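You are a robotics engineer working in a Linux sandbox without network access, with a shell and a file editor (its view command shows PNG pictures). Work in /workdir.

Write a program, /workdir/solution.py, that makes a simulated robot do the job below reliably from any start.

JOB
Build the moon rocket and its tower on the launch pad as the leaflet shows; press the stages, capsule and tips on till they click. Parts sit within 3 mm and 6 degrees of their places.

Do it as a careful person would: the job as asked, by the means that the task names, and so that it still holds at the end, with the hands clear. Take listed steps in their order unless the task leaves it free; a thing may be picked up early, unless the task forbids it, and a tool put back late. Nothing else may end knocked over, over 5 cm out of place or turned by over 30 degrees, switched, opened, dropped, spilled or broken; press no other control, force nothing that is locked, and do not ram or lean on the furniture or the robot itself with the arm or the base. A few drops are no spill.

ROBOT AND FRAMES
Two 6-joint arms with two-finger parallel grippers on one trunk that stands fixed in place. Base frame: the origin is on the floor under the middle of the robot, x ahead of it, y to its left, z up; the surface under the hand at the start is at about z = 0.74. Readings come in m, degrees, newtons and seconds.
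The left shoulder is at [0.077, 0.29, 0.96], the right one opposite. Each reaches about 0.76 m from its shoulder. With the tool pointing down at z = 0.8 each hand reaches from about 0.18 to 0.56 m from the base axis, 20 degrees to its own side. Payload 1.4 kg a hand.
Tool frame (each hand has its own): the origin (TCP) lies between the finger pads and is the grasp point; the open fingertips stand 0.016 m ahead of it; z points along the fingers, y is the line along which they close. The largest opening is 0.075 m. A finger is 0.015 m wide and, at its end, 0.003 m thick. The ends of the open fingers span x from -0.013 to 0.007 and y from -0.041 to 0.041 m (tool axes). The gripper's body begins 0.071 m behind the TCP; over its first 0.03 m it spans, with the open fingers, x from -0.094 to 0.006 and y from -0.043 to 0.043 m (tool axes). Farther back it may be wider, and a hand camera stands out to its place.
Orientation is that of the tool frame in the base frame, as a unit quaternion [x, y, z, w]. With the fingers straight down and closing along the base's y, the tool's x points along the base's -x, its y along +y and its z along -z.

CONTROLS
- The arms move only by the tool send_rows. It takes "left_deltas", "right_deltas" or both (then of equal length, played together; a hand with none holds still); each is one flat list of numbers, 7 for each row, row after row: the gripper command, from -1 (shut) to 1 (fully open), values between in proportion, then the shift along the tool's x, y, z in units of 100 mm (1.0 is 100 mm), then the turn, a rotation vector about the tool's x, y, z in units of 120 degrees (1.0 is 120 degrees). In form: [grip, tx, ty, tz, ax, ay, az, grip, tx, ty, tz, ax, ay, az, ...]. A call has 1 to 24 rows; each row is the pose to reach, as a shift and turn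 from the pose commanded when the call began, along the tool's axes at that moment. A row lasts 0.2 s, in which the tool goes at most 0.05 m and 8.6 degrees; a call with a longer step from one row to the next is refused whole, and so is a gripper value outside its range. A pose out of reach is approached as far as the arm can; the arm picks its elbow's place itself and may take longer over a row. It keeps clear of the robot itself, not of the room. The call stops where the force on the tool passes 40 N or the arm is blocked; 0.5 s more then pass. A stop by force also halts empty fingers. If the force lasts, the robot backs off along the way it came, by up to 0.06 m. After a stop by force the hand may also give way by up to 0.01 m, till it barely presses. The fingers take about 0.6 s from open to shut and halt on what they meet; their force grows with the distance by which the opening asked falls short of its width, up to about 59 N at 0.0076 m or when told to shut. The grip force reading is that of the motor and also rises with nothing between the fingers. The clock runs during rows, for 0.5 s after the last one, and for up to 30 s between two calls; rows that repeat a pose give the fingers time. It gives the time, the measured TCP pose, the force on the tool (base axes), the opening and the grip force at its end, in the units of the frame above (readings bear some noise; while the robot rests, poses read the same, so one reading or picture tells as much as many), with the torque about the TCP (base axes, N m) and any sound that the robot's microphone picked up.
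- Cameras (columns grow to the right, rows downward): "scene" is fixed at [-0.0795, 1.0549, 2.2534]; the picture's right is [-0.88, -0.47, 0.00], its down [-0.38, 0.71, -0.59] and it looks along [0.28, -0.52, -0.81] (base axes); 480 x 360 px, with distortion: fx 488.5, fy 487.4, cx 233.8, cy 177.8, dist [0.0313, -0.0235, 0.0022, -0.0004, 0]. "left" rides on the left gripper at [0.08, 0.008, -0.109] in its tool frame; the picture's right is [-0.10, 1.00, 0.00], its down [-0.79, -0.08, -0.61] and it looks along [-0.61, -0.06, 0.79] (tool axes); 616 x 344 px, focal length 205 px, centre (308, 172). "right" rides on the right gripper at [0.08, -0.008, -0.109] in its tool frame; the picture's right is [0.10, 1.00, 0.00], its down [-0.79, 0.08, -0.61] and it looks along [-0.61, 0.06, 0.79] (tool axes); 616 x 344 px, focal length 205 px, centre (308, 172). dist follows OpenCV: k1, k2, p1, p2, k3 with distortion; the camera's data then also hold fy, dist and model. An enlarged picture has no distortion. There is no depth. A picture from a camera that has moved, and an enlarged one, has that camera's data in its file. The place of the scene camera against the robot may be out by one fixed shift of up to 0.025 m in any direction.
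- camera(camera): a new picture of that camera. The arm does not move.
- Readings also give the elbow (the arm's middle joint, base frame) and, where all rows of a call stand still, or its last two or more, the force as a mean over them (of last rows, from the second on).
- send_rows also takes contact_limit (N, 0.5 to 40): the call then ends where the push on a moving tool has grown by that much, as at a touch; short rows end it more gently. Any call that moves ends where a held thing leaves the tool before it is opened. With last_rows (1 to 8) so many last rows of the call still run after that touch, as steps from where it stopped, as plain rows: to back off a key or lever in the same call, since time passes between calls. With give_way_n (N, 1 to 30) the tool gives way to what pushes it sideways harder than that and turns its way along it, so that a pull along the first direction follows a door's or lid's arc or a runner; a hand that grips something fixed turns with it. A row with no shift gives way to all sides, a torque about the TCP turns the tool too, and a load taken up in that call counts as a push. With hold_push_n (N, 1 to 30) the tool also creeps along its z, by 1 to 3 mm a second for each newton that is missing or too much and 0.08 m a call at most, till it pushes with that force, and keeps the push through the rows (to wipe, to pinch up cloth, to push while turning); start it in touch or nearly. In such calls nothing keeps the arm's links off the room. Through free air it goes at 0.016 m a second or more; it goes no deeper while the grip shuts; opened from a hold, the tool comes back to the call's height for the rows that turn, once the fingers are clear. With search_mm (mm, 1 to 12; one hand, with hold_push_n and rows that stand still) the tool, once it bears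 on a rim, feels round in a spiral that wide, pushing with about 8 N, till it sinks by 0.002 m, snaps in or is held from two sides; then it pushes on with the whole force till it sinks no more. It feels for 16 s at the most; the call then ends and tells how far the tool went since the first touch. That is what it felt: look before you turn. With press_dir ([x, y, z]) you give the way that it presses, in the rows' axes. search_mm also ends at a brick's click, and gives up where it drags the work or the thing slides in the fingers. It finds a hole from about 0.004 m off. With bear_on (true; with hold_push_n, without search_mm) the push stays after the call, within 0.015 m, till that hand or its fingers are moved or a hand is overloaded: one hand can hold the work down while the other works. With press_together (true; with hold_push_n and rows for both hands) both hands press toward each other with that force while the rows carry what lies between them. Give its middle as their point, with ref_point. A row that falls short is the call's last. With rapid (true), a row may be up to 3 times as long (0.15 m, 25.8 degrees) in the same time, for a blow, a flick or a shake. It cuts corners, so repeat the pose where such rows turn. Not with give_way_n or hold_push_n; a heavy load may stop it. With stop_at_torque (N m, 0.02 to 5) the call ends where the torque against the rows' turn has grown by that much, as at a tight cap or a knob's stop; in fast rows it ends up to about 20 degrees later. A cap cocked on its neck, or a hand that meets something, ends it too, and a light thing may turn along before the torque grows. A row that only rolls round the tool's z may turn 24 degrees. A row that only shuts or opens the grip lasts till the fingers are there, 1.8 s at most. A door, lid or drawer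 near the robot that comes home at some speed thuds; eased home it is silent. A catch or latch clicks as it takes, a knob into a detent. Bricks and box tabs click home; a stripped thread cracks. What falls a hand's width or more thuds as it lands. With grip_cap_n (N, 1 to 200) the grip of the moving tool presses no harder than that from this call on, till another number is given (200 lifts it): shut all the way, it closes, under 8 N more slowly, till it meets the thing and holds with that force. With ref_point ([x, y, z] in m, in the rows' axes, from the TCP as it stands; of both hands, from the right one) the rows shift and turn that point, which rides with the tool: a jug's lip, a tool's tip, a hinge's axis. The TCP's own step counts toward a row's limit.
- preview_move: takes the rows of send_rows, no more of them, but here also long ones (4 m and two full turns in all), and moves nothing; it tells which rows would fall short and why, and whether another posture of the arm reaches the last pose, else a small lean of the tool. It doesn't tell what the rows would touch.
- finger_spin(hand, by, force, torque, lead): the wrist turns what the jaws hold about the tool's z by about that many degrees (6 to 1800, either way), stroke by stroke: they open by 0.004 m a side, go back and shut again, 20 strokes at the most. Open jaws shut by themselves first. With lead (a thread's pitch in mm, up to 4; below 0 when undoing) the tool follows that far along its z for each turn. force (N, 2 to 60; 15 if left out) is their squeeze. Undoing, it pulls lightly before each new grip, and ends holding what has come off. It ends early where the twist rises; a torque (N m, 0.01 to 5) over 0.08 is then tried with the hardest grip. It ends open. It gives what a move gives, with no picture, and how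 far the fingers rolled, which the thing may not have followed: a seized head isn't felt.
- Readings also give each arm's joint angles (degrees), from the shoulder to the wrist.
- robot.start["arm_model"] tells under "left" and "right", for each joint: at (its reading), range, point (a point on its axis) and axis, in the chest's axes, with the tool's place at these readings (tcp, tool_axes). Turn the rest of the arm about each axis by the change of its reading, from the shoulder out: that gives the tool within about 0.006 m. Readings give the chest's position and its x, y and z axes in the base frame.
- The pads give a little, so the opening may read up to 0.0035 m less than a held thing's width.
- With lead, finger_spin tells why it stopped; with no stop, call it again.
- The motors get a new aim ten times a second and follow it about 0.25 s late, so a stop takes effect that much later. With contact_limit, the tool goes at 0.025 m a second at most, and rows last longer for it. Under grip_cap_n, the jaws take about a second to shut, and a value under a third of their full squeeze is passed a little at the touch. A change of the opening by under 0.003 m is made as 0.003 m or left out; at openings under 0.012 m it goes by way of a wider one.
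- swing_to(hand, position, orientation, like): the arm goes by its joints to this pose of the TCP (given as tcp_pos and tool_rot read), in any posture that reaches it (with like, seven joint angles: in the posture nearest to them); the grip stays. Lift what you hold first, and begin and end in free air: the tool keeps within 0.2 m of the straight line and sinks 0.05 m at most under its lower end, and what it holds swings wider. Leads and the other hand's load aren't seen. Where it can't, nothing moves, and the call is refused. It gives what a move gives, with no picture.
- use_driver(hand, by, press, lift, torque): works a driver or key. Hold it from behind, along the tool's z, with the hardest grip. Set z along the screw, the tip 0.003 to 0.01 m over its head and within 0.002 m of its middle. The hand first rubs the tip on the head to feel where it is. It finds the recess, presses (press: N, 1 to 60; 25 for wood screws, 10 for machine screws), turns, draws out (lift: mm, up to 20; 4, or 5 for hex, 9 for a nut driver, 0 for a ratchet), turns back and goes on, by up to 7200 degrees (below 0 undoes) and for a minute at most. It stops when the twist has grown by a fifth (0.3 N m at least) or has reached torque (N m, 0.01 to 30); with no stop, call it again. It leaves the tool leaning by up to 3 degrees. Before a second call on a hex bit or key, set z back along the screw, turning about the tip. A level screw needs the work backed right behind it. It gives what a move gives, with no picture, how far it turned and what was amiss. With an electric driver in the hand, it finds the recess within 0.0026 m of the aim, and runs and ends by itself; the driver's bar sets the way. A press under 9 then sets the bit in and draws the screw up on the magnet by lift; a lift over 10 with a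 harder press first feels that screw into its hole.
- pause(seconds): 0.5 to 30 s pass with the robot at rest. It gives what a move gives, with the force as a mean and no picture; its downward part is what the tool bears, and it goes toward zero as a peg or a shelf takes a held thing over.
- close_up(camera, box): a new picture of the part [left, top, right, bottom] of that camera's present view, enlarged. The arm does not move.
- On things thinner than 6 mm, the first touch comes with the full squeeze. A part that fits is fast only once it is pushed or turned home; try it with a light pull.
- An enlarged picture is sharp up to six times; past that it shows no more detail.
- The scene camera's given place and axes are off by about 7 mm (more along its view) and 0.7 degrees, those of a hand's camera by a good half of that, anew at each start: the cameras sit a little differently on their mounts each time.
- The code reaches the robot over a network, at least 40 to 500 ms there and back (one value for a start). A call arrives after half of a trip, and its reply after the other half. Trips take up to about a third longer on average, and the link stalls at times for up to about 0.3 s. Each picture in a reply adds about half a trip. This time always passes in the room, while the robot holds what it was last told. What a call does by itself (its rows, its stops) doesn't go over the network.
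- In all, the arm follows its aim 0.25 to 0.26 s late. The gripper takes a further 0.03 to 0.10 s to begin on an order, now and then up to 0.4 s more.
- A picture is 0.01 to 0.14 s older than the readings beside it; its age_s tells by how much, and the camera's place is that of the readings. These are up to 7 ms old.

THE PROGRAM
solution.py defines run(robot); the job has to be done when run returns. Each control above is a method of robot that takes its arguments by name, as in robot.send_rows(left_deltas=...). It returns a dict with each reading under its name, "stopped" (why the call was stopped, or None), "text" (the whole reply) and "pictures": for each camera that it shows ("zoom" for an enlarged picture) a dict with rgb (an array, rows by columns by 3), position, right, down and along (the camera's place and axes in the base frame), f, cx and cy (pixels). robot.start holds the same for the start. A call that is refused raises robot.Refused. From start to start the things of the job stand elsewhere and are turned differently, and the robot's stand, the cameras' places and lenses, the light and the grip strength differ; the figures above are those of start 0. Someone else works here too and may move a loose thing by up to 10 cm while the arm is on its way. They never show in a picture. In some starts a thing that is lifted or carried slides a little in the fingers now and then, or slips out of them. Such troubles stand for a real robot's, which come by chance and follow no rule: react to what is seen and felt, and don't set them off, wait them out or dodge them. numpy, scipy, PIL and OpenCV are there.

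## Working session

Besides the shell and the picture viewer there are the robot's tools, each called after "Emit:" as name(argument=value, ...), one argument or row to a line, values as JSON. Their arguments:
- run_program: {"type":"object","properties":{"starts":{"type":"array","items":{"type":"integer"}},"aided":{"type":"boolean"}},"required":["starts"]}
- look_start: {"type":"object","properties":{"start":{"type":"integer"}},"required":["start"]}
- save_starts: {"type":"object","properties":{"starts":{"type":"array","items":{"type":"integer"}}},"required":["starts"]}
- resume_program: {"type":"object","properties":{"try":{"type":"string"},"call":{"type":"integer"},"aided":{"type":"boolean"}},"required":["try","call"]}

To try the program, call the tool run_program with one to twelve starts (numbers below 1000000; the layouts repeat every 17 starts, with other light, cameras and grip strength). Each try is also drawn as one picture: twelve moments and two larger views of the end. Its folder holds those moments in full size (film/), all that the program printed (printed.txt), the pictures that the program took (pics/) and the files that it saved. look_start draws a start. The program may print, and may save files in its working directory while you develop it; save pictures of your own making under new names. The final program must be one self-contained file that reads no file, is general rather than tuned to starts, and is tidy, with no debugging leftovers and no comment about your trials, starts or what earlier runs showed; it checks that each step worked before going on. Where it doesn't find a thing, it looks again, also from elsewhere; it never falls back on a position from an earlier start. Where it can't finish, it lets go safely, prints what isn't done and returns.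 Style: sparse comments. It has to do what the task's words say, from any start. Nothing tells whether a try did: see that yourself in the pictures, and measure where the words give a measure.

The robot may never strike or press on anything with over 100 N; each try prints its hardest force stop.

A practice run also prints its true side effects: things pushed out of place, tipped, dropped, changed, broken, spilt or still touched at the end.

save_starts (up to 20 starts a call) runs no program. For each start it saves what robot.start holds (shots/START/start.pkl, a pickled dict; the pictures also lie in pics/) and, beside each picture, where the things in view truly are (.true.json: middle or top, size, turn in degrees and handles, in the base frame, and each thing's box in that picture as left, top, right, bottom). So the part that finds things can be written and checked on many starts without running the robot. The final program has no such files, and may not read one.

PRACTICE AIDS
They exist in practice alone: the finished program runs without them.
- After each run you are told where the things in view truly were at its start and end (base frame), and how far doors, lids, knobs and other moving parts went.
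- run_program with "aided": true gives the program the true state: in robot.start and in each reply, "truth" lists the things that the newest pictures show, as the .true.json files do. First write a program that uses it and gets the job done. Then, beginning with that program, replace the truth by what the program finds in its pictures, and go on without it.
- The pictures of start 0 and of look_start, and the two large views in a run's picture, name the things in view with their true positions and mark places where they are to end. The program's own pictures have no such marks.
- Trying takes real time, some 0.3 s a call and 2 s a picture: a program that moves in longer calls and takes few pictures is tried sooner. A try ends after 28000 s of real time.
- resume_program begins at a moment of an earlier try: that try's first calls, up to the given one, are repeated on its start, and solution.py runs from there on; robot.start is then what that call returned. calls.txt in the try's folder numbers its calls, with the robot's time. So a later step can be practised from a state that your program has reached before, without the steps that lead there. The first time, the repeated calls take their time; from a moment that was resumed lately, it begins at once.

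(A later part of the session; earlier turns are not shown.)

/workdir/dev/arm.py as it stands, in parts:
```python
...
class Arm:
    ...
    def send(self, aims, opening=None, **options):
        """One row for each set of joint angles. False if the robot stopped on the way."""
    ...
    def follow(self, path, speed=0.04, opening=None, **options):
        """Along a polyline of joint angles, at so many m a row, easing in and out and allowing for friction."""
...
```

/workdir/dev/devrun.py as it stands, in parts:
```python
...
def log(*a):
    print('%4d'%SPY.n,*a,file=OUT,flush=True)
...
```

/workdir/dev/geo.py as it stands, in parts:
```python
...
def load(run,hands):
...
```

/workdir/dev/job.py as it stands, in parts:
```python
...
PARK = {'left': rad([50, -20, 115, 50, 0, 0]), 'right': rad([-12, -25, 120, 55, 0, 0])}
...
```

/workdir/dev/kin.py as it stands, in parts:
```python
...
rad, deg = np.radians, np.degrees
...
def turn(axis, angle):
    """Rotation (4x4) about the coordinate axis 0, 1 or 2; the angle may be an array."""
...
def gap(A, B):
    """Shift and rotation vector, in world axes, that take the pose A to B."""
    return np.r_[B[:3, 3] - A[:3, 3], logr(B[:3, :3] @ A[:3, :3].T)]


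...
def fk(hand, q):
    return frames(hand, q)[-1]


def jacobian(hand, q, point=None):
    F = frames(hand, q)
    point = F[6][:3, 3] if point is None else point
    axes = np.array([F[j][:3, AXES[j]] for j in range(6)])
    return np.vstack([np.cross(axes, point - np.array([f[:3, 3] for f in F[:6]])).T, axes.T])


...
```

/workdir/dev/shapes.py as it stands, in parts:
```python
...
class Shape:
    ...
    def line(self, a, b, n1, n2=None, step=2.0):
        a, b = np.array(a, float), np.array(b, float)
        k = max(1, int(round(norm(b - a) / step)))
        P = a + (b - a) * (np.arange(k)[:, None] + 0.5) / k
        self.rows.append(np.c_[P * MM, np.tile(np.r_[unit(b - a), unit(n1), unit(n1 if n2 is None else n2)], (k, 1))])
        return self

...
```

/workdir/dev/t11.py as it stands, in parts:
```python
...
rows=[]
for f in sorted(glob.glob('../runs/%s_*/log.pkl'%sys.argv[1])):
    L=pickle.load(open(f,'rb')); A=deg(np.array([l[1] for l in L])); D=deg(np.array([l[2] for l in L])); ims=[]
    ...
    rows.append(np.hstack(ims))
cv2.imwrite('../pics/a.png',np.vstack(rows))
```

View /workdir/pics/a.png

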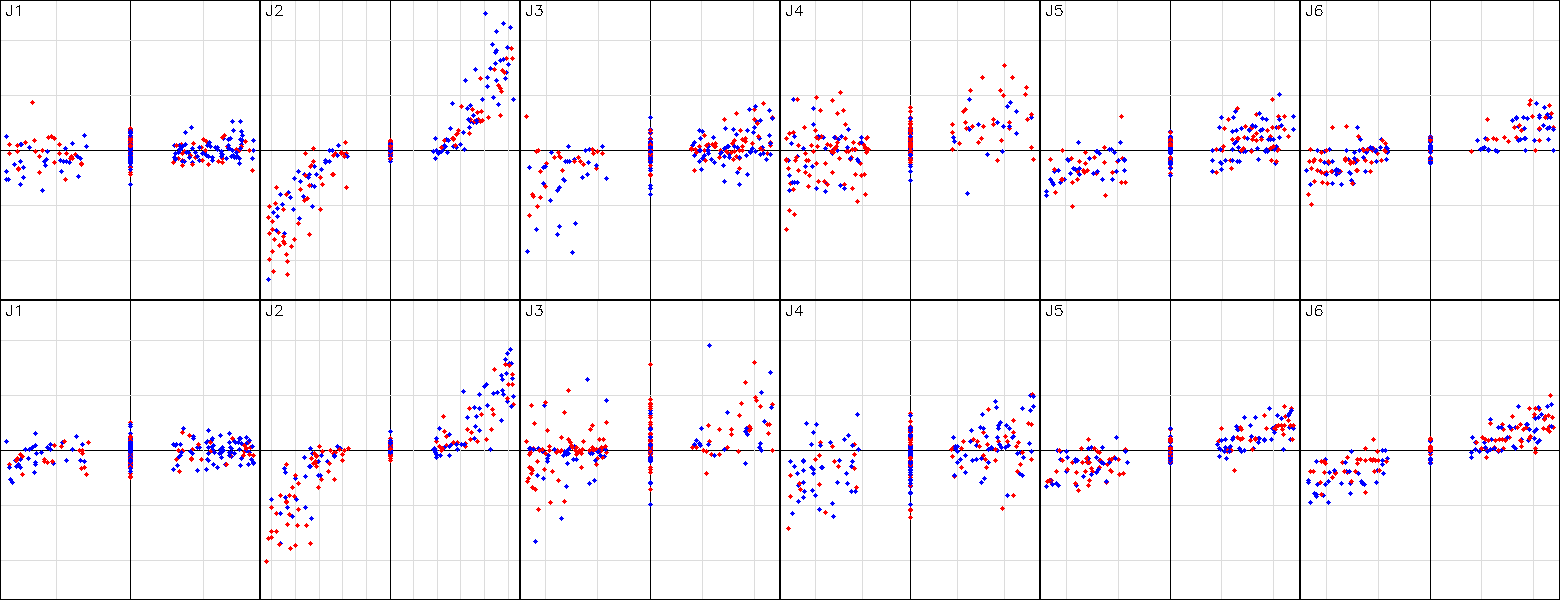

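```bash
cd /workdir/dev; cat > t12.py <<'E'
from kin import *
import pickle,glob,sys,cv2
np.set_printoptions(precision=2,suppress=True,linewidth=200)
for f in sorted(glob.glob('../runs/018_*/log.pkl')):
    L=pickle.load(open(f,'rb')); Q=deg(np.array([l[0] for l in L])); A=deg(np.array([l[1] for l in L])); D=deg(np.array([l[2] for l in L]))
    for j in range(6):
        z=A[:,j]==0; zz=z[1:]&z[:-1]; calm=z&(A[:,1]==0)
        X=np.c_[A,np.ones(len(A))]; c=np.linalg.lstsq(X,D[:,j],rcond=None)[0]; r=D[:,j]-X@c
        print(j+1,'A=0: mean %.2f sd %.2f'%(D[z,j].mean(),D[z,j].std()),'calm sd %.2f'%D[calm,j].std(),'autocorr',np.array([np.corrcoef(r[k:],r[:-k])[0,1] for k in (1,2,3,4)]),'coef',c,'drift %.1f'%(Q[-1,j]-Q[0,j]))
    print(np.c_[A,D][100:116])
E
python3 t12.py; sed -n 5,8p ../runs/018_start1/calls.txt | cut -c1-600
```

```text
1 A=0: mean -0.01 sd 0.10 calm sd 0.08 autocorr [ 0.03  0.08 -0.03 -0.03] coef [ 0.04 -0.    0.    0.    0.01 -0.02 -0.02] drift -4.4
2 A=0: mean 0.00 sd 0.04 calm sd 0.04 autocorr [-0.05  0.14  0.07 -0.03] coef [ 0.02  0.25  0.02  0.01  0.01 -0.02 -0.01] drift -0.7
3 A=0: mean -0.02 sd 0.10 calm sd 0.09 autocorr [0.16 0.2  0.15 0.1 ] coef [-0.02 -0.02  0.16 -0.01  0.    0.   -0.07] drift -10.2
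4 A=0: mean 0.06 sd 0.12 calm sd 0.11 autocorr [0.22 0.21 0.13 0.08] coef [-0.01  0.02  0.01  0.15  0.    0.01  0.08] drift 12.3
5 A=0: mean -0.01 sd 0.08 calm sd 0.08 autocorr [-0.06 -0.02 -0.02  0.02] coef [-0.06  0.   -0.01 -0.01  0.17 -0.   -0.02] drift -2.1
6 A=0: mean 0.00 sd 0.06 calm sd 0.07 autocorr [-0.   -0.04 -0.02  0.04] coef [-0.03  0.   -0.01  0.01 -0.    0.17  0.03] drift 1.0
[[-0.   -2.24 -1.2  -0.89 -0.46  0.   -0.2  -0.85  0.3  -0.38 -0.29 -0.07]
 [-0.72 -2.1  -0.54 -0.    0.84 -0.52 -0.25 -0.44 -0.04 -0.05 -0.09 -0.01]
 [-0.    2.06  0.93  1.03  0.94  0.   -0.01  0.66  0.08  0.4   0.09 -0.  ]
 [ 0.73 -1.23  1.18  0.75 -0.93  0.   -0.06 -0.22  0.3   0.1  -0.29  0.  ]
 [ 0.67  0.    0.81 -0.    0.    0.    0.02  0.02 -0.09  0.11 -0.11 -0.02]
 [ 0.    1.77  0.   -0.79  0.    1.06  0.16  0.32 -0.07  0.11  0.11  0.31]
 [-0.75  2.21  0.86 -0.99  1.1  -0.   -0.17  0.73 -0.31 -0.13  0.18  0.01]
 [ 0.   -0.   -1.16 -0.65  0.96 -0.88 -0.12  0.01 -0.16  0.19  0.13 -0.2 ]
 [ 0.74 -0.96  0.84  0.    0.    0.   -0.08 -0.04  0.14  0.02 -0.1  -0.02]
 [-0.68 -0.    0.   -1.09 -0.87 -0.58  0.03  0.   -0.   -0.1   0.07  0.02]
 [ 0.    0.    1.1  -0.56 -0.64 -0.73 -0.15 -0.    0.42 -0.09 -0.27 -0.11]
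 [-0.   -2.25  0.   -0.    0.53  1.16 -0.11 -0.79 -0.06 -0.27 -0.09  0.29]
 [ 0.35 -1.8  -0.87  0.82 -0.   -1.12  0.03 -0.22 -0.07 -0.04  0.08 -0.29]
 [-0.72 -0.    0.53 -1.22  0.    0.87 -0.16 -0.02 -0.   -0.3  -0.01  0.09]
 [ 0.59  0.    0.9  -0.   -0.    0.82  0.   -0.   -0.01  0.1   0.04  0.2 ]
 [ 0.58  1.2   0.   -1.04 -0.   -0.66  0.02  0.09 -0.05  0.04 -0.    0.  ]]
1 A=0: mean -0.01 sd 0.09 calm sd 0.08 autocorr [-0.18 -0.05 -0.1   0.07] coef [ 0.05  0.    0.01  0.    0.02  0.01 -0.02] drift -4.4
2 A=0: mean 0.01 sd 0.04 calm sd 0.04 autocorr [0.04 0.03 0.   0.03] coef [-0.02  0.2   0.01 -0.01  0.01 -0.    0.  ] drift 0.4
3 A=0: mean 0.05 sd 0.18 calm sd 0.15 autocorr [ 0.2   0.17 -0.04  0.  ] coef [ 0.01 -0.01  0.15  0.02 -0.01  0.01  0.07] drift 11.2
4 A=0: mean -0.06 sd 0.17 calm sd 0.14 autocorr [ 0.11  0.05 -0.09 -0.01] coef [ 0.    0.02  0.03  0.13 -0.01 -0.02 -0.06] drift -14.0
5 A=0: mean 0.00 sd 0.07 calm sd 0.07 autocorr [-0.11 -0.01 -0.05  0.02] coef [-0.03 -0.    0.    0.    0.18  0.01  0.  ] drift 0.6
6 A=0: mean -0.01 sd 0.04 calm sd 0.04 autocorr [ 0.03  0.12  0.01 -0.02] coef [ 0.01  0.   -0.   -0.    0.    0.23 -0.02] drift 0.9
[[ 0.45  1.31 -0.   -0.   -0.61  0.    0.02  0.05 -0.02  0.1  -0.29  0.01]
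 [ 0.52 -2.33 -0.   -0.   -0.41  0.67 -0.17 -0.85 -0.02  0.07 -0.11  0.1 ]
 [ 0.74  0.   -0.8   1.1   1.1   0.    0.01  0.01 -0.04  0.16  0.01  0.  ]
 [ 0.    0.   -0.57 -0.    0.   -0.49  0.02 -0.03 -0.04 -0.01  0.12 -0.19]
 [ 0.   -0.   -1.14  1.2  -0.    1.04 -0.04  0.02 -0.   -0.02  0.01  0.07]
 [ 0.73  2.12 -0.59 -0.9  -0.   -0.    0.07  0.01  0.64 -0.57 -0.01  0.02]
 [ 0.    0.   -0.55  1.04  1.02 -0.    0.03  0.05  0.01  0.04  0.18  0.  ]
 [-0.46  0.   -1.12  0.7   0.    0.77  0.07  0.02 -0.34  0.04  0.11  0.21]
 [ 0.62  2.35  0.42 -0.75 -0.    0.53 -0.02  0.68  0.05 -0.1   0.    0.1 ]
 [-0.65 -2.2   0.93  0.   -0.76  0.   -0.21 -0.47  0.14  0.1  -0.17 -0.04]
 [ 0.   -1.7  -0.    0.    0.86 -0.    0.11 -0.15  0.02 -0.22  0.1   0.02]
 [ 0.54  2.48 -1.17  0.46 -0.    0.   -0.01  0.88 -0.29  0.12 -0.   -0.  ]
 [ 0.46 -2.2  -0.    0.   -0.    0.    0.05 -0.46  0.02  0.1   0.07  0.02]
 [ 0.83 -1.17 -0.42 -0.   -0.58  0.   -0.05 -0.06  0.45 -0.61 -0.08 -0.11]
 [ 0.    2.62 -0.74 -0.   -0.89  0.85  0.13  0.49  0.02 -0.26 -0.1   0.4 ]
 [-0.76  2.62 -0.    0.67  0.   -0.53 -0.08  0.41  0.21 -0.1  -0.11 -0.2 ]]
5 9.3 s send_rows
6 10.4 s send_rows
7 11.5 s send_rows
8 12.5 s send_rows
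```

```bash
cd /workdir/dev; cat > t12.py <<'E'
from kin import *
import pickle,glob,sys,cv2
np.set_printoptions(precision=2,suppress=True,linewidth=200)
for f in sorted(glob.glob('../runs/018_*/log.pkl')):
    L=pickle.load(open(f,'rb')); Q=deg(np.array([l[0] for l in L])); A=deg(np.array([l[1] for l in L])); D=deg(np.array([l[2] for l in L]))
    for k in range(0,260,26):
        z=A[k:k+26]==0; print(k,Q[k]-Q[0],'mean d at A=0',(D[k:k+26]*z).sum(0)/z.sum(0))
E
python3 t12.py; cd ..; cat > solution.py <<'E'
import sys,os,pickle
sys.path.insert(0,'/workdir/dev')
import devrun
from devrun import log
from job import *
np.set_printoptions(precision=2)
def friction(robot,which):
    a=Arm(robot,'left'); b=Arm(robot,'right'); b.follow([PARK['right']]); rng=np.random.default_rng(which); out=[]
    q0=(rad([-17,32,66,60,-2,-15]),rad([-25,12,95,20,15,30]))[which%2]
    a.follow([q0]); c=a.q.copy()
    def go(tag,aims):
        a.send(aims); r=robot.last; out.append((tag,a.aim,a.q,r['left_joint angles'],r['left_tcp_pos'],r['left_tool_rot'],r['left_contact_force'],r['left_ft_torque'])); log(tag,deg(a.aim-c),deg(a.q-c),r['left_joint angles'],r['left_contact_force'])
    for i in range(6): go('same',[c])
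    for i in range(8): go('tiny6',[c+rad([0,0,0,0,0,0.02*(-1)**i])])
    for i in range(8): go('big6',[c+rad([0,0,0,0,0,3*(-1)**i])])
    for j in range(5):
        for k in list(np.arange(1,13))+list(np.arange(11,-13,-1))+list(np.arange(-11,1)):
            go('ramp%d'%(j+1),[c+np.eye(6)[j]*rad(k*(0.08,0.17,0.1,0.1,0.1)[j])])
    pickle.dump(out,open('log.pkl','wb'))
def main(robot,job,cfg):
    s=int(os.getcwd().split('start')[-1])
    friction(robot,s)
def run(robot): devrun.run(robot,main)
E
```

```text
0 [0. 0. 0. 0. 0. 0.] mean d at A=0 [ 0.02  0.01 -0.03  0.1  -0.01 -0.01]
26 [ 0.79 -0.07 -2.32  2.19  1.01  0.5 ] mean d at A=0 [ 0.   -0.    0.06 -0.04 -0.01 -0.  ]
52 [-0.67 -0.52 -1.91  0.16 -1.01  0.3 ] mean d at A=0 [ 0.    0.01 -0.    0.05  0.    0.01]
78 [-1.02 -0.04 -2.63  2.   -0.38  0.2 ] mean d at A=0 [-0.04 -0.   -0.01  0.06  0.   -0.  ]
104 [-1.77 -0.31 -2.04  2.18 -0.6  -0.08] mean d at A=0 [-0.06 -0.   -0.04  0.04 -0.   -0.01]
130 [-2.73 -0.03 -2.8   3.32 -0.38  0.3 ] mean d at A=0 [ 0.02 -0.01 -0.06  0.02 -0.01  0.03]
156 [-2.22  0.58 -3.58  4.53  0.61  1.4 ] mean d at A=0 [ 0.   -0.01 -0.03  0.12 -0.03 -0.  ]
182 [-2.65  0.51 -4.52  5.39 -0.5   1.6 ] mean d at A=0 [-0.03  0.   -0.04  0.06 -0.05 -0.01]
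208 [-3.69 -0.48 -6.42  7.39 -1.99  0.11] mean d at A=0 [ 0.01 -0.   -0.06  0.15 -0.03 -0.01]
234 [ -4.14  -1.75 -10.45  12.24  -2.79   0.01] mean d at A=0 [-0.    0.05  0.01  0.05  0.01  0.01]
0 [0. 0. 0. 0. 0. 0.] mean d at A=0 [ 0.    0.   -0.07  0.04  0.01  0.01]
26 [-0.47  0.56 -0.51  0.12 -0.41 -3.09] mean d at A=0 [-0.04  0.02 -0.12  0.07  0.01  0.  ]
52 [-0.82  0.43  2.    0.15 -0.02 -2.68] mean d at A=0 [-0.01  0.01  0.17 -0.   -0.    0.  ]
78 [-1.28  0.03  3.61 -1.31  1.   -1.6 ] mean d at A=0 [-0.03 -0.01  0.04  0.01  0.   -0.02]
104 [-1.71 -2.62  4.08 -1.09 -0.09 -2.38] mean d at A=0 [ 0.07  0.01  0.06 -0.14  0.01 -0.01]
130 [-1.38 -0.41  5.75 -3.04  0.09 -1.1 ] mean d at A=0 [-0.03 -0.    0.09 -0.05 -0.02 -0.03]
156 [-2.76  0.63  7.62 -5.1   0.   -3.48] mean d at A=0 [-0.02  0.    0.1  -0.08 -0.01 -0.01]
182 [-3.08  0.03  9.39 -7.31 -0.09 -3.21] mean d at A=0 [-0.02 -0.    0.08 -0.12  0.01 -0.01]
208 [-3.88 -0.26 10.69 -9.98  0.3  -2.59] mean d at A=0 [ 0.01  0.05  0.04 -0.11  0.01  0.01]
234 [ -3.76  -1.31  10.17 -11.73   0.19  -0.28] mean d at A=0 [-0.01  0.01  0.08 -0.19  0.01  0.  ]
```

Emit:
run_program(
  starts=[4],
)

```text
start 4: the program ran to its end; ended at 269 s after 264 calls; force stops 0; side effects: none; picture: runs/019_start4/film.png
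truly, at the start (base frame, m): launch pad middle [0.412, 0.013, 0.764], turned -12.0 degrees; tail unit middle [0.594, 0.13, 0.772], turned 108.0 degrees; tail fin middle [0.376, 0.251, 0.775], turned -90.0 degrees; short booster pair middle [0.321, 0.2, 0.816], turned 174.0 degrees; tail fin middle [0.376, 0.326, 0.775], turned -90.0 degrees; short booster pair middle [0.596, 0.272, 0.816], turned 177.0 degrees; booster yoke middle [0.315, -0.165, 0.755], turned 128.0 degrees; launch tower middle [0.569, -0.183, 0.833], turned -90.0 degrees; first stage middle [0.472, 0.342, 0.77], turned 157.0 degrees; red booster tip middle [0.455, -0.224, 0.759], turned -50.0 degrees; red booster tip middle [0.421, -0.406, 0.759], turned -43.0 degrees; red booster tip middle [0.621, -0.295, 0.759], turned 38.0 degrees; red booster tip middle [0.356, -0.399, 0.759], turned 172.0 degrees; second stage middle [0.586, 0.01, 0.768], turned -66.0 degrees; crew capsule middle [0.293, -0.407, 0.761], turned 125.0 degrees; nose spike middle [0.322, -0.355, 0.755], turned 169.0 degrees
truly, at the end (base frame, m): launch pad middle [0.412, 0.013, 0.764], turned -12.0 degrees; tail unit middle [0.594, 0.13, 0.772], turned 108.0 degrees; tail fin middle [0.376, 0.251, 0.775], turned -90.0 degrees; short booster pair middle [0.321, 0.2, 0.816], turned 174.0 degrees; tail fin middle [0.376, 0.326, 0.775], turned -90.0 degrees; short booster pair middle [0.596, 0.272, 0.816], turned 177.0 degrees; booster yoke middle [0.315, -0.165, 0.755], turned 128.0 degrees; launch tower middle [0.569, -0.183, 0.833], turned -90.0 degrees; first stage middle [0.472, 0.342, 0.77], turned 157.0 degrees; red booster tip middle [0.455, -0.224, 0.759], turned -50.0 degrees; red booster tip middle [0.421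, -0.406, 0.759], turned -43.0 degrees; red booster tip middle [0.621, -0.295, 0.759], turned 38.0 degrees; red booster tip middle [0.356, -0.399, 0.759], turned 172.0 degrees; second stage middle [0.586, 0.01, 0.768], turned -66.0 degrees; crew capsule middle [0.293, -0.407, 0.761], turned 125.0 degrees; nose spike middle [0.322, -0.355, 0.755], turned 169.0 degrees
```

```bash
cd /workdir/dev; head -22 ../runs/019_start4/trace.txt | cut -c1-170; cat > t13.py <<'E'
from kin import *
import pickle,glob,sys,cv2
L=pickle.load(open(glob.glob('../runs/%s_*/log.pkl'%sys.argv[1])[0],'rb')); c=L[0][1]; ims=[]
for j in range(5):
    R=[l for l in L if l[0]=='ramp%d'%(j+1)]; A=deg(np.array([l[1]-c for l in R])); Q=deg(np.array([l[2]-c for l in R]))
    im=np.full((400,310,3),255,np.uint8)
    for k in np.arange(-3,3.1,0.5): cv2.line(im,(0,int(200-k*95)),(310,int(200-k*95)),(220,)*3 if k else (0,0,0))
    x=np.arange(len(R))*6+10
    cv2.polylines(im,[np.c_[x,200-A[:,j]*95].astype(np.int32)],False,(0,0,0))
    for i in range(6): cv2.polylines(im,[np.c_[x,200-Q[:,i]*95].astype(np.int32)],False,[(0,0,255),(0,160,0),(255,0,0),(0,160,255),(255,0,255),(200,200,0)][i],2 if i==j else 1)
    cv2.putText(im,'J%d'%(j+1),(5,15),0,0.5,(0,0,0)); cv2.rectangle(im,(0,0),(309,399),(0,0,0)); ims.append(im)
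cv2.imwrite('../pics/a.png',np.hstack(ims))
E
python3 t13.py 019
```

```text
   3 same [0. 0. 0. 0. 0. 0.] [ 0.06 -0.05 -0.01  0.02  0.17  0.09] [16.9, 31.9, 0.0, 66.0, 60.4, 91.8, 15.0] [-0.6, 0.4, -1.0]
   4 same [0. 0. 0. 0. 0. 0.] [ 0.04 -0.05 -0.01  0.01  0.09  0.09] [16.9, 31.9, 0.0, 66.0, 60.4, 91.9, 15.0] [-1.1, 1.2, -0.9]
   5 same [0. 0. 0. 0. 0. 0.] [ 0.04 -0.05 -0.01  0.01  0.09  0.09] [16.9, 31.9, 0.0, 66.0, 60.4, 91.9, 15.0] [0.6, 0.1, -0.5]
   6 same [0. 0. 0. 0. 0. 0.] [ 0.04 -0.05 -0.01  0.01  0.09  0.09] [16.9, 31.9, 0.0, 66.0, 60.4, 91.9, 15.0] [-0.7, 0.4, 0.0]
   7 same [0. 0. 0. 0. 0. 0.] [ 0.04 -0.03 -0.06  0.05  0.09  0.09] [16.9, 31.9, 0.0, 65.9, 60.4, 91.9, 15.0] [0.0, -0.4, -0.2]
   8 same [0. 0. 0. 0. 0. 0.] [ 0.04 -0.03 -0.06  0.05  0.09  0.09] [16.9, 31.9, 0.0, 65.9, 60.4, 91.9, 15.0] [-0.7, 0.3, -0.6]
   9 tiny6 [0.   0.   0.   0.   0.   0.02] [ 0.03 -0.03 -0.05  0.06  0.09  0.09] [16.9, 31.9, 0.0, 65.9, 60.4, 91.9, 15.0] [-0.1, 0.7, 0.9]
  10 tiny6 [ 0.    0.    0.    0.    0.   -0.02] [ 0.04 -0.03 -0.06  0.05  0.09  0.09] [16.9, 31.9, 0.0, 65.9, 60.4, 91.9, 15.0] [-0.5, -0.2, 0.0]
  11 tiny6 [0.   0.   0.   0.   0.   0.02] [ 0.08 -0.03 -0.06  0.04  0.11  0.09] [16.8, 31.9, 0.0, 65.9, 60.4, 91.9, 15.0] [0.6, 1.1, 0.1]
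  12 tiny6 [ 0.    0.    0.    0.    0.   -0.02] [ 0.08 -0.03 -0.05  0.06  0.11  0.09] [16.8, 31.9, 0.0, 65.9, 60.4, 91.9, 15.0] [1.4, 0.2, 1.3]
  13 tiny6 [0.   0.   0.   0.   0.   0.02] [ 0.08 -0.03 -0.05  0.06  0.11  0.09] [16.8, 31.9, 0.0, 65.9, 60.4, 91.9, 15.0] [-0.1, 0.6, 0.9]
  14 tiny6 [ 0.    0.    0.    0.    0.   -0.02] [ 0.08 -0.02 -0.05  0.05  0.11  0.09] [16.8, 31.9, 0.0, 65.9, 60.4, 91.9, 15.0] [0.2, 0.3, 0.5]
  15 tiny6 [0.   0.   0.   0.   0.   0.02] [ 0.08 -0.05 -0.    0.02  0.11  0.09] [16.8, 31.9, 0.0, 66.0, 60.4, 91.9, 15.0] [-0.7, 0.5, 0.5]
  16 tiny6 [ 0.    0.    0.    0.    0.   -0.02] [ 0.08 -0.05 -0.    0.02  0.11  0.09] [16.8, 31.9, 0.0, 66.0, 60.4, 91.9, 15.0] [0.5, -1.0, 0.7]
  17 big6 [0. 0. 0. 0. 0. 3.] [ 0.12 -0.07 -0.01  0.23  0.09  2.57] [16.8, 31.9, 0.0, 66.0, 60.6, 91.9, 12.5] [-1.1, 0.8, -0.6]
  18 big6 [ 0.  0.  0.  0.  0. -3.] [ 0.27 -0.03  0.2  -0.19  0.19 -2.48] [16.7, 31.9, 0.0, 66.2, 60.2, 91.8, 17.6] [-1.1, 0.3, -0.4]
  19 big6 [0. 0. 0. 0. 0. 3.] [-0.02 -0.1   0.15  0.04  0.01  2.69] [16.9, 31.8, 0.0, 66.1, 60.4, 92.0, 12.4] [2.1, -0.4, 1.1]
  20 big6 [ 0.  0.  0.  0.  0. -3.] [ 0.09 -0.03  0.14 -0.15  0.11 -2.81] [16.8, 31.9, 0.0, 66.1, 60.2, 91.9, 17.9] [0.5, -0.7, 0.9]
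  21 big6 [0. 0. 0. 0. 0. 3.] [ 0.07 -0.04  0.14  0.06  0.09  2.48] [16.9, 31.9, 0.0, 66.1, 60.4, 91.9, 12.6] [-0.9, 0.7, -1.6]
  22 big6 [ 0.  0.  0.  0.  0. -3.] [ 0.1  -0.03  0.12  0.04  0.12 -2.4 ] [16.8, 31.9, 0.0, 66.1, 60.4, 91.9, 17.5] [0.9, 0.1, 0.0]
  23 big6 [0. 0. 0. 0. 0. 3.] [ 0.   -0.04  0.12 -0.22  0.02  2.69] [16.9, 31.8, 0.0, 66.1, 60.2, 92.0, 12.4] [1.8, -0.6, 0.5]
  24 big6 [ 0.  0.  0.  0.  0. -3.] [-0.   -0.01  0.1   0.19  0.03 -2.63] [16.9, 31.9, 0.0, 66.1, 60.6, 92.0, 17.7] [0.0, 0.9, 0.2]
```

View /workdir/pics/a.png

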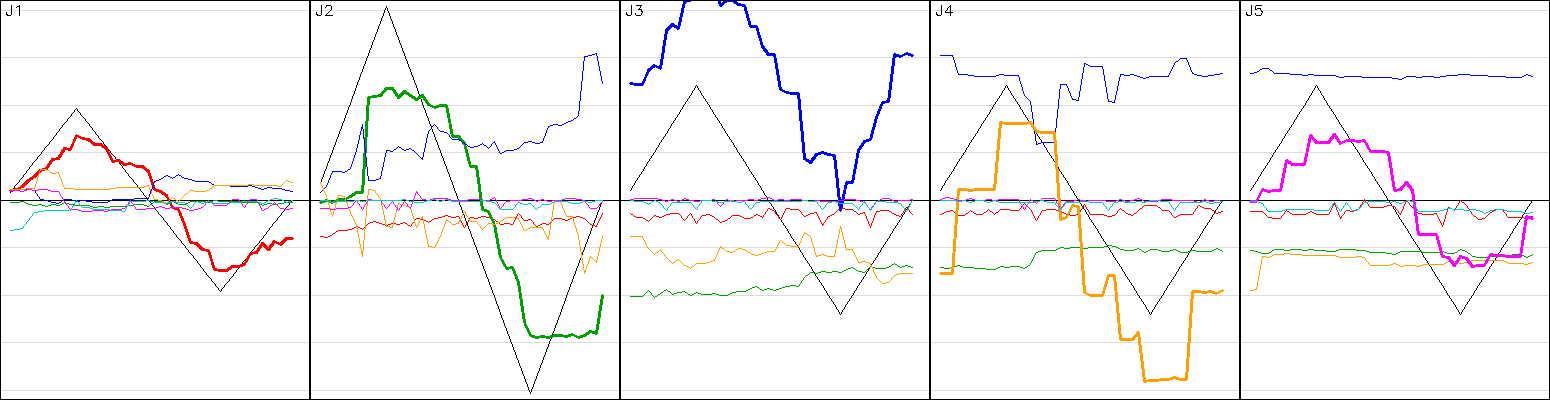

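```bash
cd /workdir/dev; cat > t14.py <<'E'
from kin import *
import pickle,glob,sys,cv2
np.set_printoptions(precision=2,suppress=True,linewidth=200)
L=pickle.load(open(glob.glob('../runs/019_*/log.pkl')[0],'rb')); c=L[0][1]
K=np.array([80,80,80,10.5,10.5,10.5])
for i,l in enumerate(L):
    if l[0] in('ramp2','ramp3','ramp4') and i%2==0:
        J=jacobian('left',l[2]); tau=J.T@np.r_[l[6],l[7]]; e=gap(fk('left',l[1]),fk('left',l[2]))
        R=turn(2,-c[0])[:3,:3]
        print(l[0][-1],'aim',deg(l[1]-c)[1:4],'q-aim',deg(l[2]-l[1])[1:4],'tau/K',deg(tau/K)[1:4],'cart r,z,pitch',np.r_[(R@e[:3])[[0,2]]*1000,deg(R@e[3:])[1]])
E
python3 t14.py
```

```text
2 aim [0.17 0.   0.  ] q-aim [-0.2   0.08  0.18] tau/K [ 0.08 -0.   -0.49] cart r,z,pitch [-1.14  0.91  0.07]
2 aim [0.51 0.   0.  ] q-aim [-0.54  0.3  -0.18] tau/K [-0.18 -0.29 -1.51] cart r,z,pitch [-0.51  2.7  -0.41]
2 aim [0.85 0.   0.  ] q-aim [-0.84  0.29  0.03] tau/K [ 0.15  0.04 -0.39] cart r,z,pitch [-1.36  4.9  -0.52]
2 aim [1.19 0.   0.  ] q-aim [-1.11  0.52 -0.27] tau/K [0.09 0.25 1.77] cart r,z,pitch [-0.97  6.04 -0.86]
2 aim [1.53 0.   0.  ] q-aim [-0.46  0.21  0.11] tau/K [-0.09  0.1   1.3 ] cart r,z,pitch [-1.29  2.35 -0.14]
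2 aim [1.87 0.   0.  ] q-aim [-0.77  0.23  0.01] tau/K [-0.13  0.01  0.82] cart r,z,pitch [-0.95  4.68 -0.52]
2 aim [1.87 0.   0.  ] q-aim [-0.7   0.51 -0.28] tau/K [-0.01  0.31  2.53] cart r,z,pitch [-0.77  2.96 -0.48]
2 aim [1.53 0.   0.  ] q-aim [-0.39  0.53 -0.06] tau/K [0.43 0.66 3.5 ] cart r,z,pitch [-1.82  0.35  0.08]
2 aim [1.19 0.   0.  ] q-aim [-0.13  0.49 -0.29] tau/K [-0.25 -0.43 -2.38] cart r,z,pitch [-0.69 -1.27  0.06]
2 aim [0.85 0.   0.  ] q-aim [ 0.16  0.72 -0.48] tau/K [-0.64 -0.75 -3.14] cart r,z,pitch [-0.77 -4.56  0.39]
2 aim [0.51 0.   0.  ] q-aim [ 0.49  0.72 -0.38] tau/K [ 0.24  0.08 -0.52] cart r,z,pitch [-1.17 -7.18  0.83]
2 aim [0.17 0.   0.  ] q-aim [ 0.5   0.63 -0.25] tau/K [ 0.1  -0.27 -2.72] cart r,z,pitch [-1.31 -6.9   0.88]
2 aim [-0.17  0.    0.  ] q-aim [ 0.76  0.59 -0.12] tau/K [-0.15 -0.53 -3.64] cart r,z,pitch [-1.67 -8.8   1.23]
2 aim [-0.51  0.    0.  ] q-aim [ 0.87  0.57 -0.22] tau/K [-0.21 -0.41 -2.32] cart r,z,pitch [-1.07 -9.42  1.21]
2 aim [-0.85  0.    0.  ] q-aim [ 0.73  0.55 -0.24] tau/K [0.06 0.14 0.9 ] cart r,z,pitch [-0.86 -8.23  1.03]
2 aim [-1.19  0.    0.  ] q-aim [ 0.58  0.49 -0.23] tau/K [-0.41 -0.86 -5.03] cart r,z,pitch [-0.68 -6.82  0.84]
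2 aim [-1.53  0.    0.  ] q-aim [ 0.82  0.52 -0.19] tau/K [-0.06 -0.06 -0.3 ] cart r,z,pitch [-0.88 -8.84  1.15]
2 aim [-1.87  0.    0.  ] q-aim [ 0.58  0.6  -0.32] tau/K [-0.17 -0.38 -2.34] cart r,z,pitch [-0.64 -7.34  0.86]
2 aim [-1.87  0.    0.  ] q-aim [ 0.42  0.6  -0.29] tau/K [-0.03 -0.03 -0.12] cart r,z,pitch [-0.81 -6.16  0.73]
2 aim [-1.53  0.    0.  ] q-aim [ 0.09  0.77 -0.42] tau/K [-0.27 -0.6  -3.58] cart r,z,pitch [-1.03 -4.35  0.43]
2 aim [-1.19  0.    0.  ] q-aim [-0.23  0.78 -0.02] tau/K [ 0.19  0.06 -0.3 ] cart r,z,pitch [-2.86 -2.34  0.53]
2 aim [-0.85  0.    0.  ] q-aim [-0.57  0.83 -0.17] tau/K [-0.32 -0.11  0.62] cart r,z,pitch [-2.52  0.08  0.09]
2 aim [-0.51  0.    0.  ] q-aim [-0.91  1.52 -0.78] tau/K [-0.22 -0.28 -1.12] cart r,z,pitch [-2.62 -0.32 -0.17]
2 aim [-0.17  0.    0.  ] q-aim [-1.24  1.54 -0.66] tau/K [-0.12  0.06  1.16] cart r,z,pitch [-3.3   1.9  -0.35]
3 aim [0.  0.1 0. ] q-aim [-1.02  1.12 -0.38] tau/K [0.16 0.19 0.83] cart r,z,pitch [-2.82  2.23 -0.28]
3 aim [0.  0.3 0. ] q-aim [-1.02  0.92 -0.38] tau/K [-0.02  0.06  0.65] cart r,z,pitch [-2.05  3.27 -0.48]
3 aim [0.  0.5 0. ] q-aim [-1.02  0.92 -0.58] tau/K [-0.28 -0.39 -1.73] cart r,z,pitch [-1.23  3.51 -0.69]
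3 aim [0.  0.7 0. ] q-aim [-0.94  1.08 -0.61] tau/K [0.43 0.73 3.86] cart r,z,pitch [-1.69  2.05 -0.47]
3 aim [0.  0.9 0. ] q-aim [-0.97  0.91 -0.62] tau/K [0.09 0.11 0.56] cart r,z,pitch [-0.97  3.21 -0.69]
3 aim [0.  1.1 0. ] q-aim [-1.01  1.   -0.72] tau/K [-0.4  -0.66 -3.5 ] cart r,z,pitch [-0.92  3.04 -0.73]
3 aim [0.  1.1 0. ] q-aim [-1.    1.25 -0.66] tau/K [-0.09  0.07  1.02] cart r,z,pitch [-2.1   1.64 -0.42]
3 aim [0.  0.9 0. ] q-aim [-0.98  1.42 -0.64] tau/K [0.24 0.34 1.59] cart r,z,pitch [-2.88  0.57 -0.2 ]
3 aim [0.  0.7 0. ] q-aim [-1.    1.41 -0.54] tau/K [-0.03 -0.07 -0.46] cart r,z,pitch [-3.26  0.72 -0.13]
3 aim [0.  0.5 0. ] q-aim [-0.96  1.56 -0.51] tau/K [-0.08  0.13  1.38] cart r,z,pitch [-3.92 -0.4   0.09]
3 aim [0.  0.3 0. ] q-aim [-0.93  1.53 -0.57] tau/K [-0.25 -0.15 -0.01] cart r,z,pitch [-3.56 -0.43  0.03]
3 aim [0.  0.1 0. ] q-aim [-0.95  1.52 -0.57] tau/K [0.11 0.18 1.05] cart r,z,pitch [-3.51 -0.18 -0.  ]
3 aim [ 0.  -0.1  0. ] q-aim [-0.96  1.63 -0.54] tau/K [0.11 0.42 2.89] cart r,z,pitch [-4.01 -0.74  0.13]
3 aim [ 0.  -0.3  0. ] q-aim [-0.91  1.44 -0.47] tau/K [0.05 0.34 2.6 ] cart r,z,pitch [-3.56 -0.17  0.05]
3 aim [ 0.  -0.5  0. ] q-aim [-0.91  1.62 -0.49] tau/K [0.2  0.4  2.31] cart r,z,pitch [-4.19 -1.12  0.22]
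3 aim [ 0.  -0.7  0. ] q-aim [-0.76  1.1  -0.38] tau/K [-0.14 -0.02  0.61] cart r,z,pitch [-2.64  0.4  -0.05]
3 aim [ 0.  -0.9  0. ] q-aim [-0.75  1.4  -0.57] tau/K [0.4  0.37 1.13] cart r,z,pitch [-2.94 -1.06  0.07]
3 aim [ 0.  -1.1  0. ] q-aim [-0.76  1.57 -0.59] tau/K [0.21 0.41 2.24] cart r,z,pitch [-3.5  -1.93  0.22]
3 aim [ 0.  -1.1  0. ] q-aim [-0.73  1.28 -0.52] tau/K [-0.53 -0.52 -1.7 ] cart r,z,pitch [-2.73 -0.7   0.03]
3 aim [ 0.  -0.9  0. ] q-aim [-0.75  1.42 -0.66] tau/K [-0.21 -0.48 -2.84] cart r,z,pitch [-2.67 -1.15  0.01]
3 aim [ 0.  -0.7  0. ] q-aim [-0.7   1.34 -0.67] tau/K [0.14 0.15 0.63] cart r,z,pitch [-2.32 -1.08 -0.04]
3 aim [ 0.  -0.5  0. ] q-aim [-0.72  1.52 -0.87] tau/K [-0.1  -0.23 -1.48] cart r,z,pitch [-2.16 -1.73 -0.07]
3 aim [ 0.  -0.3  0. ] q-aim [-0.67  1.83 -0.79] tau/K [0.49 0.83 4.39] cart r,z,pitch [-3.67 -3.76  0.36]
3 aim [ 0.  -0.1  0. ] q-aim [-0.69  1.64 -0.77] tau/K [0.39 0.7  3.88] cart r,z,pitch [-3.05 -2.61  0.17]
4 aim [0.  0.  0.1] q-aim [-0.71  1.53 -0.88] tau/K [-0.19 -0.01  0.82] cart r,z,pitch [-2.21 -1.81 -0.06]
4 aim [0.  0.  0.3] q-aim [-0.71  1.52 -1.08] tau/K [-0.11 -0.21 -1.18] cart r,z,pitch [-1.37 -1.64 -0.26]
4 aim [0.  0.  0.5] q-aim [-0.71  1.32 -0.39] tau/K [0.51 0.73 3.51] cart r,z,pitch [-3.45 -1.17  0.22]
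4 aim [0.  0.  0.7] q-aim [-0.72  1.31 -0.59] tau/K [-0.23 -0.17 -0.31] cart r,z,pitch [-2.56 -0.81 -0.01]
4 aim [0.  0.  0.9] q-aim [-0.73  1.3  -0.79] tau/K [ 0.04 -0.12 -1.18] cart r,z,pitch [-1.71 -0.56 -0.22]
4 aim [0.  0.  1.1] q-aim [-0.7   1.32 -0.29] tau/K [0.14 0.44 2.96] cart r,z,pitch [-3.9  -1.28  0.33]
4 aim [0.  0.  1.1] q-aim [-0.7   1.31 -0.3 ] tau/K [0.37 0.45 1.96] cart r,z,pitch [-3.79 -1.19  0.3 ]
4 aim [0.  0.  0.9] q-aim [-0.72  1.1  -0.1 ] tau/K [ 0.27  0.11 -0.32] cart r,z,pitch [-3.84 -0.15  0.28]
4 aim [0.  0.  0.7] q-aim [-0.56  0.59  0.02] tau/K [-0.1  -0.31 -2.02] cart r,z,pitch [-2.41  1.17  0.05]
4 aim [0.  0.  0.5] q-aim [-0.53  0.6   0.21] tau/K [-0.17 -0.07  0.34] cart r,z,pitch [-3.25  0.72  0.29]
4 aim [0.  0.  0.3] q-aim [-0.5   1.22 -0.5 ] tau/K [0.45 0.56 2.32] cart r,z,pitch [-2.54 -2.13  0.21]
4 aim [0.  0.  0.1] q-aim [-0.5   1.06 -0.15] tau/K [0.21 0.4  2.19] cart r,z,pitch [-3.42 -1.6   0.41]
4 aim [ 0.   0.  -0.1] q-aim [-0.51  1.43 -0.87] tau/K [-0.04  0.21  1.8 ] cart r,z,pitch [-1.85 -2.88  0.06]
4 aim [ 0.   0.  -0.3] q-aim [-0.5   1.41 -0.7 ] tau/K [0.1  0.1  0.36] cart r,z,pitch [-2.45 -2.96  0.21]
4 aim [ 0.   0.  -0.5] q-aim [-0.48  1.04 -0.29] tau/K [0.13 0.43 2.89] cart r,z,pitch [-2.76 -1.52  0.26]
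4 aim [ 0.   0.  -0.7] q-aim [-0.53  1.32 -0.77] tau/K [0.1  0.19 1.02] cart r,z,pitch [-1.83 -2.23  0.02]
4 aim [ 0.   0.  -0.9] q-aim [-0.53  1.32 -0.57] tau/K [ 0.18  0.08 -0.27] cart r,z,pitch [-2.7  -2.41  0.23]
4 aim [ 0.   0.  -1.1] q-aim [-0.55  1.28 -0.81] tau/K [-0.28 -0.58 -3.33] cart r,z,pitch [-1.51 -1.8  -0.08]
4 aim [ 0.   0.  -1.1] q-aim [-0.52  1.3  -0.8 ] tau/K [-0.04 -0.01  0.07] cart r,z,pitch [-1.61 -2.09 -0.03]
4 aim [ 0.   0.  -0.9] q-aim [-0.54  1.3  -0.99] tau/K [-0.02 -0.24 -1.84] cart r,z,pitch [-0.84 -1.81 -0.23]
4 aim [ 0.   0.  -0.7] q-aim [-0.56  1.49 -1.19] tau/K [ 0.04 -0.1  -0.98] cart r,z,pitch [-0.74 -2.53 -0.26]
4 aim [ 0.   0.  -0.5] q-aim [-0.53  1.33 -0.46] tau/K [0.55 0.46 1.14] cart r,z,pitch [-3.15 -2.54  0.34]
4 aim [ 0.   0.  -0.3] q-aim [-0.54  1.3  -0.68] tau/K [ 0.45  0.23 -0.25] cart r,z,pitch [-2.16 -2.08  0.08]
4 aim [ 0.   0.  -0.1] q-aim [-0.51  1.32 -0.88] tau/K [-0.    0.07  0.72] cart r,z,pitch [-1.4  -2.28 -0.07]
```

```bash
cd /workdir; grep -n -A34 ' seat' runs/015_start4/trace.txt | sed -n 1,75p | cut -c1-190
```

```text
1:  63 PLAN t74 cpu13 tail unit [587.4 128.  748. ] left cost 1.1 w44 tilt -23->-22 seat H[-0.   3.2 43.2]
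2-  64   go left [-22.  58.  49.  53. -15. -37.]
3-  65   cal n7 [-0.4 -0.5  0.1 -0.  -0.  -0. ]
4-  66   fit measure tail unit sc 0.72 n 239 d [ 0.5  0.8 -0.8  0.1 -0.1  0.1] sd [0.2 0.1 0.3] true [6.  1.2 0.8] y108.0 t0
5-  67   line err [ 1.4 -1.9  2.8 -0.1 -0.4 -0.3] F [-2.8  1.1  0.2] w 64.0
6-  68   fit measure tail unit sc 0.68 n 235 d [-0.1 -0.2  0.3  0.1  0.1  0.1] sd [0.2 0.1 0.2] true [6.1 1.4 0.5] y108.0 t0
7-  69   line err [ 0.6 -0.4  1.8  0.  -0.6 -0.2] F [-5.3  1.7  0.9] w 64.0
8-  72   settle err [-1.4  0.7 -1.8 -0.   0.3 -0.1] F [ 2.5 -1.  -0.5] w 64.0
9-  73   grip 0.0 -> 43.1 f 57.0
10-  74   line err [-1.3  1.  -3.3  0.1  0.4 -0.1] F [-2.8  1.  -0.6] w 43.1
11-  75   line err [-1.5  1.9 -3.1  0.1  0.8  0.1] F [ 0.1  0.  -0.6] w 43.1
12-  76   fit check_hold tail unit sc 0.71 n 185 d [ 1.1  0.4  1.4 -0.7 -0.4 -0.1] sd [0.2 0.1 0.2] true [ 6.   2.5 -0.5] y109.0 t0
13:  76 seat
14-  78   go left [-37.  37.  84.  46.  18.  64.]
15-  79   cal n8 [-0.   0.8 -0.2  0.1 -0.   0. ]
16-  79   fit sight_pad group sc 0.80 n 458 d [ 0.4 -0.5 -0.  -0.1  0.1  0.2] sd [0.1 0.1 0.2] 
17-  80   fit check_hold tail unit sc 0.69 n 186 d [-0.  -0.2 -0.  -0.1 -0.1 -0.1] sd [0.1 0.2 0.2] true [7.2 2.3 0.5] y-11.0 t1
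18-  81   line err [ 1.8  0.6  2.4  0.1 -0.6  0.1] F [-0.8  0.2  1. ] w 43.1
19-  82   fit check_hold tail unit sc 0.72 n 186 d [ 0.1  0.1  0.1 -0.  -0.1  0.1] sd [0.1 0.2 0.2] true [6.6 1.7 0.1] y-12.0 t1
20:  82   fit seat launch pad sc 0.75 n 259 d [ 0.3  0.3 -0.2  0.2  0.  -0. ] sd [0.1 0.2 0.2] true [ 7.3  1.2 -0.9] y-12.0 t0
21-  85   settle err [ 0.6  0.1 -0.6  0.  -0.1 -0.1] F [ 1.4 -1.2 -0.5] w 43.1
22-  86   fit check_hold tail unit sc 0.72 n 186 d [-0.  0.  0.  0.  0.  0.] sd [0.1 0.2 0.2] true [6.8 1.1 0.3] y-12.0 t0
23:  86   fit seat launch pad sc 0.73 n 257 d [ 0.4  0.6  0.3 -0.  -0.   0.1] sd [0.1 0.2 0.2] true [ 6.9  0.6 -1.2] y-12.0 t0
24-  87   line err [-0.1 -0.7  2.5 -0.1 -0.   0.1] F [-0.2  0.4  0.4] w 43.1
25-  88   push err [-0.6 -0.2 -0.5 -0.   0.1 -0.1] F [ 0.5 -0.5  2.3] w 43.1 [-0. -0. -4.]
26-  89   push err [-1.  -0.  -1.3  0.   0.2 -0.1] F [0.6 0.3 6.8] w 43.1 [-0. -0. -8.]
27-  90   push err [ 0.2 -0.3  0.8 -0.1 -0.1 -0. ] F [-1.4 -0.4 -0.1] w 43.1 [-0. -0. -0.]
28-  91   grip 57.1 -> 57.1 f 0.0
29-  92   line err [-1.8  0.7 -3.4  0.4  0.4  0.1] F [ 0.4 -0.8 -0.8] w 57.1
30:  93   fit seat tail unit sc 0.72 n 208 d [ 0.7  0.3  0.3  0.1 -0.1 -0.2] sd [0.1 0.3 0.3] true [6.1 0.6 0.1] y-12.0 t0
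31:  93 PLAN t128 cpu13 fin [370.1 250.6 748. ] left cost 1.3 w4 tilt 7->7 seat H[ 0.   6.4 47. ]
32-  94   go left [-8. 35. 92. 60. -0. -7.]
33-  95   cal n9 [ 0.1  0.1 -0.2 -0.  -0.  -0. ]
34-  96   fit measure fin sc 0.66 n 74 d [ 0.4 -0.5  0.2 -0.1  0.1 -0.5] sd [0.2 0.1 0.7] true [ 5.6  0.9 -0.7] y-90.0 t0
35-  97   line err [ 1.2  0.5  1.1 -0.1 -0.6 -0.2] F [-0.6 -0.5  1.3] w 24.1
36-  98   fit measure fin sc 0.67 n 78 d [-0.2 -0.1  0.2 -0.   0.3  0.8] sd [0.2 0.1 0.6] true [ 5.7  1.  -0.9] y-90.0 t0
37-  99   line err [ 1.2 -0.6  2.  -0.2 -0.6  0. ] F [ 0.  -0.1  0.5] w 24.1
38- 102   settle err [ 1.2 -0.4  1.  -0.1 -0.4  0.1] F [ 1.3 -0.1 -0.9] w 24.1
39- 103   grip 0.0 -> 2.9 f 56.7
40- 104   line err [-1.2  0.9 -0.7  0.2 -0.  -0.1] F [-1.6  0.8 -0.5] w 2.9
41- 105   line err [-1.9  0.7 -1.1  0.   0.2 -0. ] F [ 0.6  0.2 -1.2] w 2.9
42- 106   fit check_hold fin sc 0.69 n 61 d [ 0.3  0.3 -0.1 -0.2  0.2 -0.3] sd [0.3 0.2 1.2] true [ 6.3  1.  -0.3] y-90.0 t1
43: 106 seat
44- 107   go left [ -27.   34.   87.   56.    6. -104.]
45- 108   cal n10 [-0.1  0.   0.  -0.  -0.   0. ]
46- 108   fit sight_pad group sc 0.82 n 461 d [-0.8 -0.4 -0.3 -0.2 -0.  -0.2] sd [0.1 0.1 0.2] 
47- 109   fit check_hold fin sc 0.67 n 62 d [ 0.1  0.1 -1.1 -0.7  0.   0. ] sd [0.2 0.3 1.3] true [6.6 1.1 1.9] y-12.0 t1
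48- 110   line err [ 1.5  0.1  2.9 -0.1 -0.4 -0. ] F [ 0.1  0.1 -0.1] w 2.9
49- 111   fit check_hold fin sc 0.69 n 62 d [ 0.   0.1 -0.4 -0.2  0.1 -0.1] sd [0.2 0.3 1.4] true [6.3 1.6 1.4] y-12.0 t1
50: 111   fit seat tail unit sc 0.83 n 59 d [ 0.5 -0.3  0.1  0.   0.  -0. ] sd [0.2 0.2 0.4] true [6.4 1.2 0.3] y-12.0 t0
51- 114   settle err [-0.8  1.  -1.8  0.3  0.1 -0.2] F [ 0.4 -0.4 -0.6] w 2.9
52- 115   fit check_hold fin sc 0.66 n 62 d [ 0.   0.  -0.3 -0.1 -0.1  0.1] sd [0.2 0.3 1.4] true [6.3 0.9 2. ] y-12.0 t2
53: 115   fit seat tail unit sc 0.80 n 61 d [ 0.6  0.3  0.1 -0.   0.  -0. ] sd [0.2 0.2 0.4] true [5.8 0.9 0.2] y-11.0 t0
54- 118   settle err [-1.9  0.6 -0.5  0.2  0.5 -0.1] F [ 0.  -1.5  0.9] w 2.9
55- 119   fit check_hold fin sc 0.68 n 62 d [ 0.  -0.  -0.2 -0.2  0.  -0. ] sd [0.2 0.3 1.4] true [5.9 1.1 2.4] y-12.0 t2
56: 119   fit seat tail unit sc 0.81 n 60 d [-0.2 -0.1  0.   0.  -0.   0. ] sd [0.2 0.2 0.4] true [6.  1.  0.1] y-11.0 t0
57- 122   settle err [-0.4  0.1 -0.4  0.4 -0.1 -0.1] F [ 0.9  0.7 -0.8] w 2.9
58- 123   fit check_hold fin sc 0.69 n 62 d [ 0.   0.1 -0.3 -0.1  0.  -0.1] sd [0.2 0.3 1.4] true [6.4 0.5 1.4] y-12.0 t2
59: 123   fit seat tail unit sc 0.76 n 61 d [-0.4  0.1  0.1 -0.  -0.   0. ] sd [0.2 0.2 0.4] true [6.4 0.8 0. ] y-11.0 t0
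60- 124   line err [ 1.2 -1.8 26.2 -1.8  0.1  0.3] F [-1.2  3.4 12.8] w 2.9
61- 125   push err [ 1.3 -1.9 25.9 -1.9 -0.1  0.1] F [ 0.3  3.5 14.7] w 2.9 [-0. -0. -4.]
62- 126   push err [ 1.  -1.7 24.8 -1.8 -0.   0. ] F [-0.1  4.3 18.6] w 2.9 [-0. -0. -8.]
63- 127   push err [-0.2 -0.1  2.6 -0.3  0.   0. ] F [-0.6  0.9  0.6] w 2.9 [-0. -0. -0.]
64- 128   grip 16.9 -> 16.9 f 0.0
65- 129   line err [-1.3  0.4 -1.   0.3  0.1 -0.1] F [-0.4 -0.2 -1.3] w 16.9
66: 130   fit seat fin sc 0.24 n 67 d [-1.3 -1.2 -0.7 -1.   0.3 -1.4] sd [0.3 0.5 1.6] true [ 40.9  71.7 -62.3] y-96.0 t101
67: 130 PLAN t180 cpu14 fin [370.3 324.8 748. ] left cost 1.2 w4 tilt -8->-8 seat H[-0.   4.2 41.8]
68- 131   go left [  4.  19. 115.  38.  -1.   5.]
69- 132   cal n11 [-0.5 -0.   0.1  0.   0.  -0. ]
70- 133   fit measure fin sc 0.68 n 75 d [ 0.7  0.1 -0.1 -0.1 -0.3  0.6] sd [0.3 0.2 0.6] true [ 5.   1.1 -0.4] y-90.0 t0
71- 134   line err [ 1.2  0.2  1.1  0.2 -0.2  0. ] F [0.7 0.8 1.2] w 23.9
72- 135   fit measure fin sc 0.66 n 68 d [ 0.1 -0.3 -0.1 -0.3 -0.1 -0.6] sd [0.3 0.3 0.7] true [ 4.9  1.5 -0.3] y-90.0 t0
73- 136   line err [ 1.6  0.8  1.5  0.3 -0.2 -0. ] F [-0.4  0.1  0.9] w 23.9
74- 139   settle err [ 0.3  0.   2.2  0.  -0.1 -0.2] F [ 2.6 -0.5 -0.6] w 23.9
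75- 140   grip 0.0 -> 2.9 f 57.1
```

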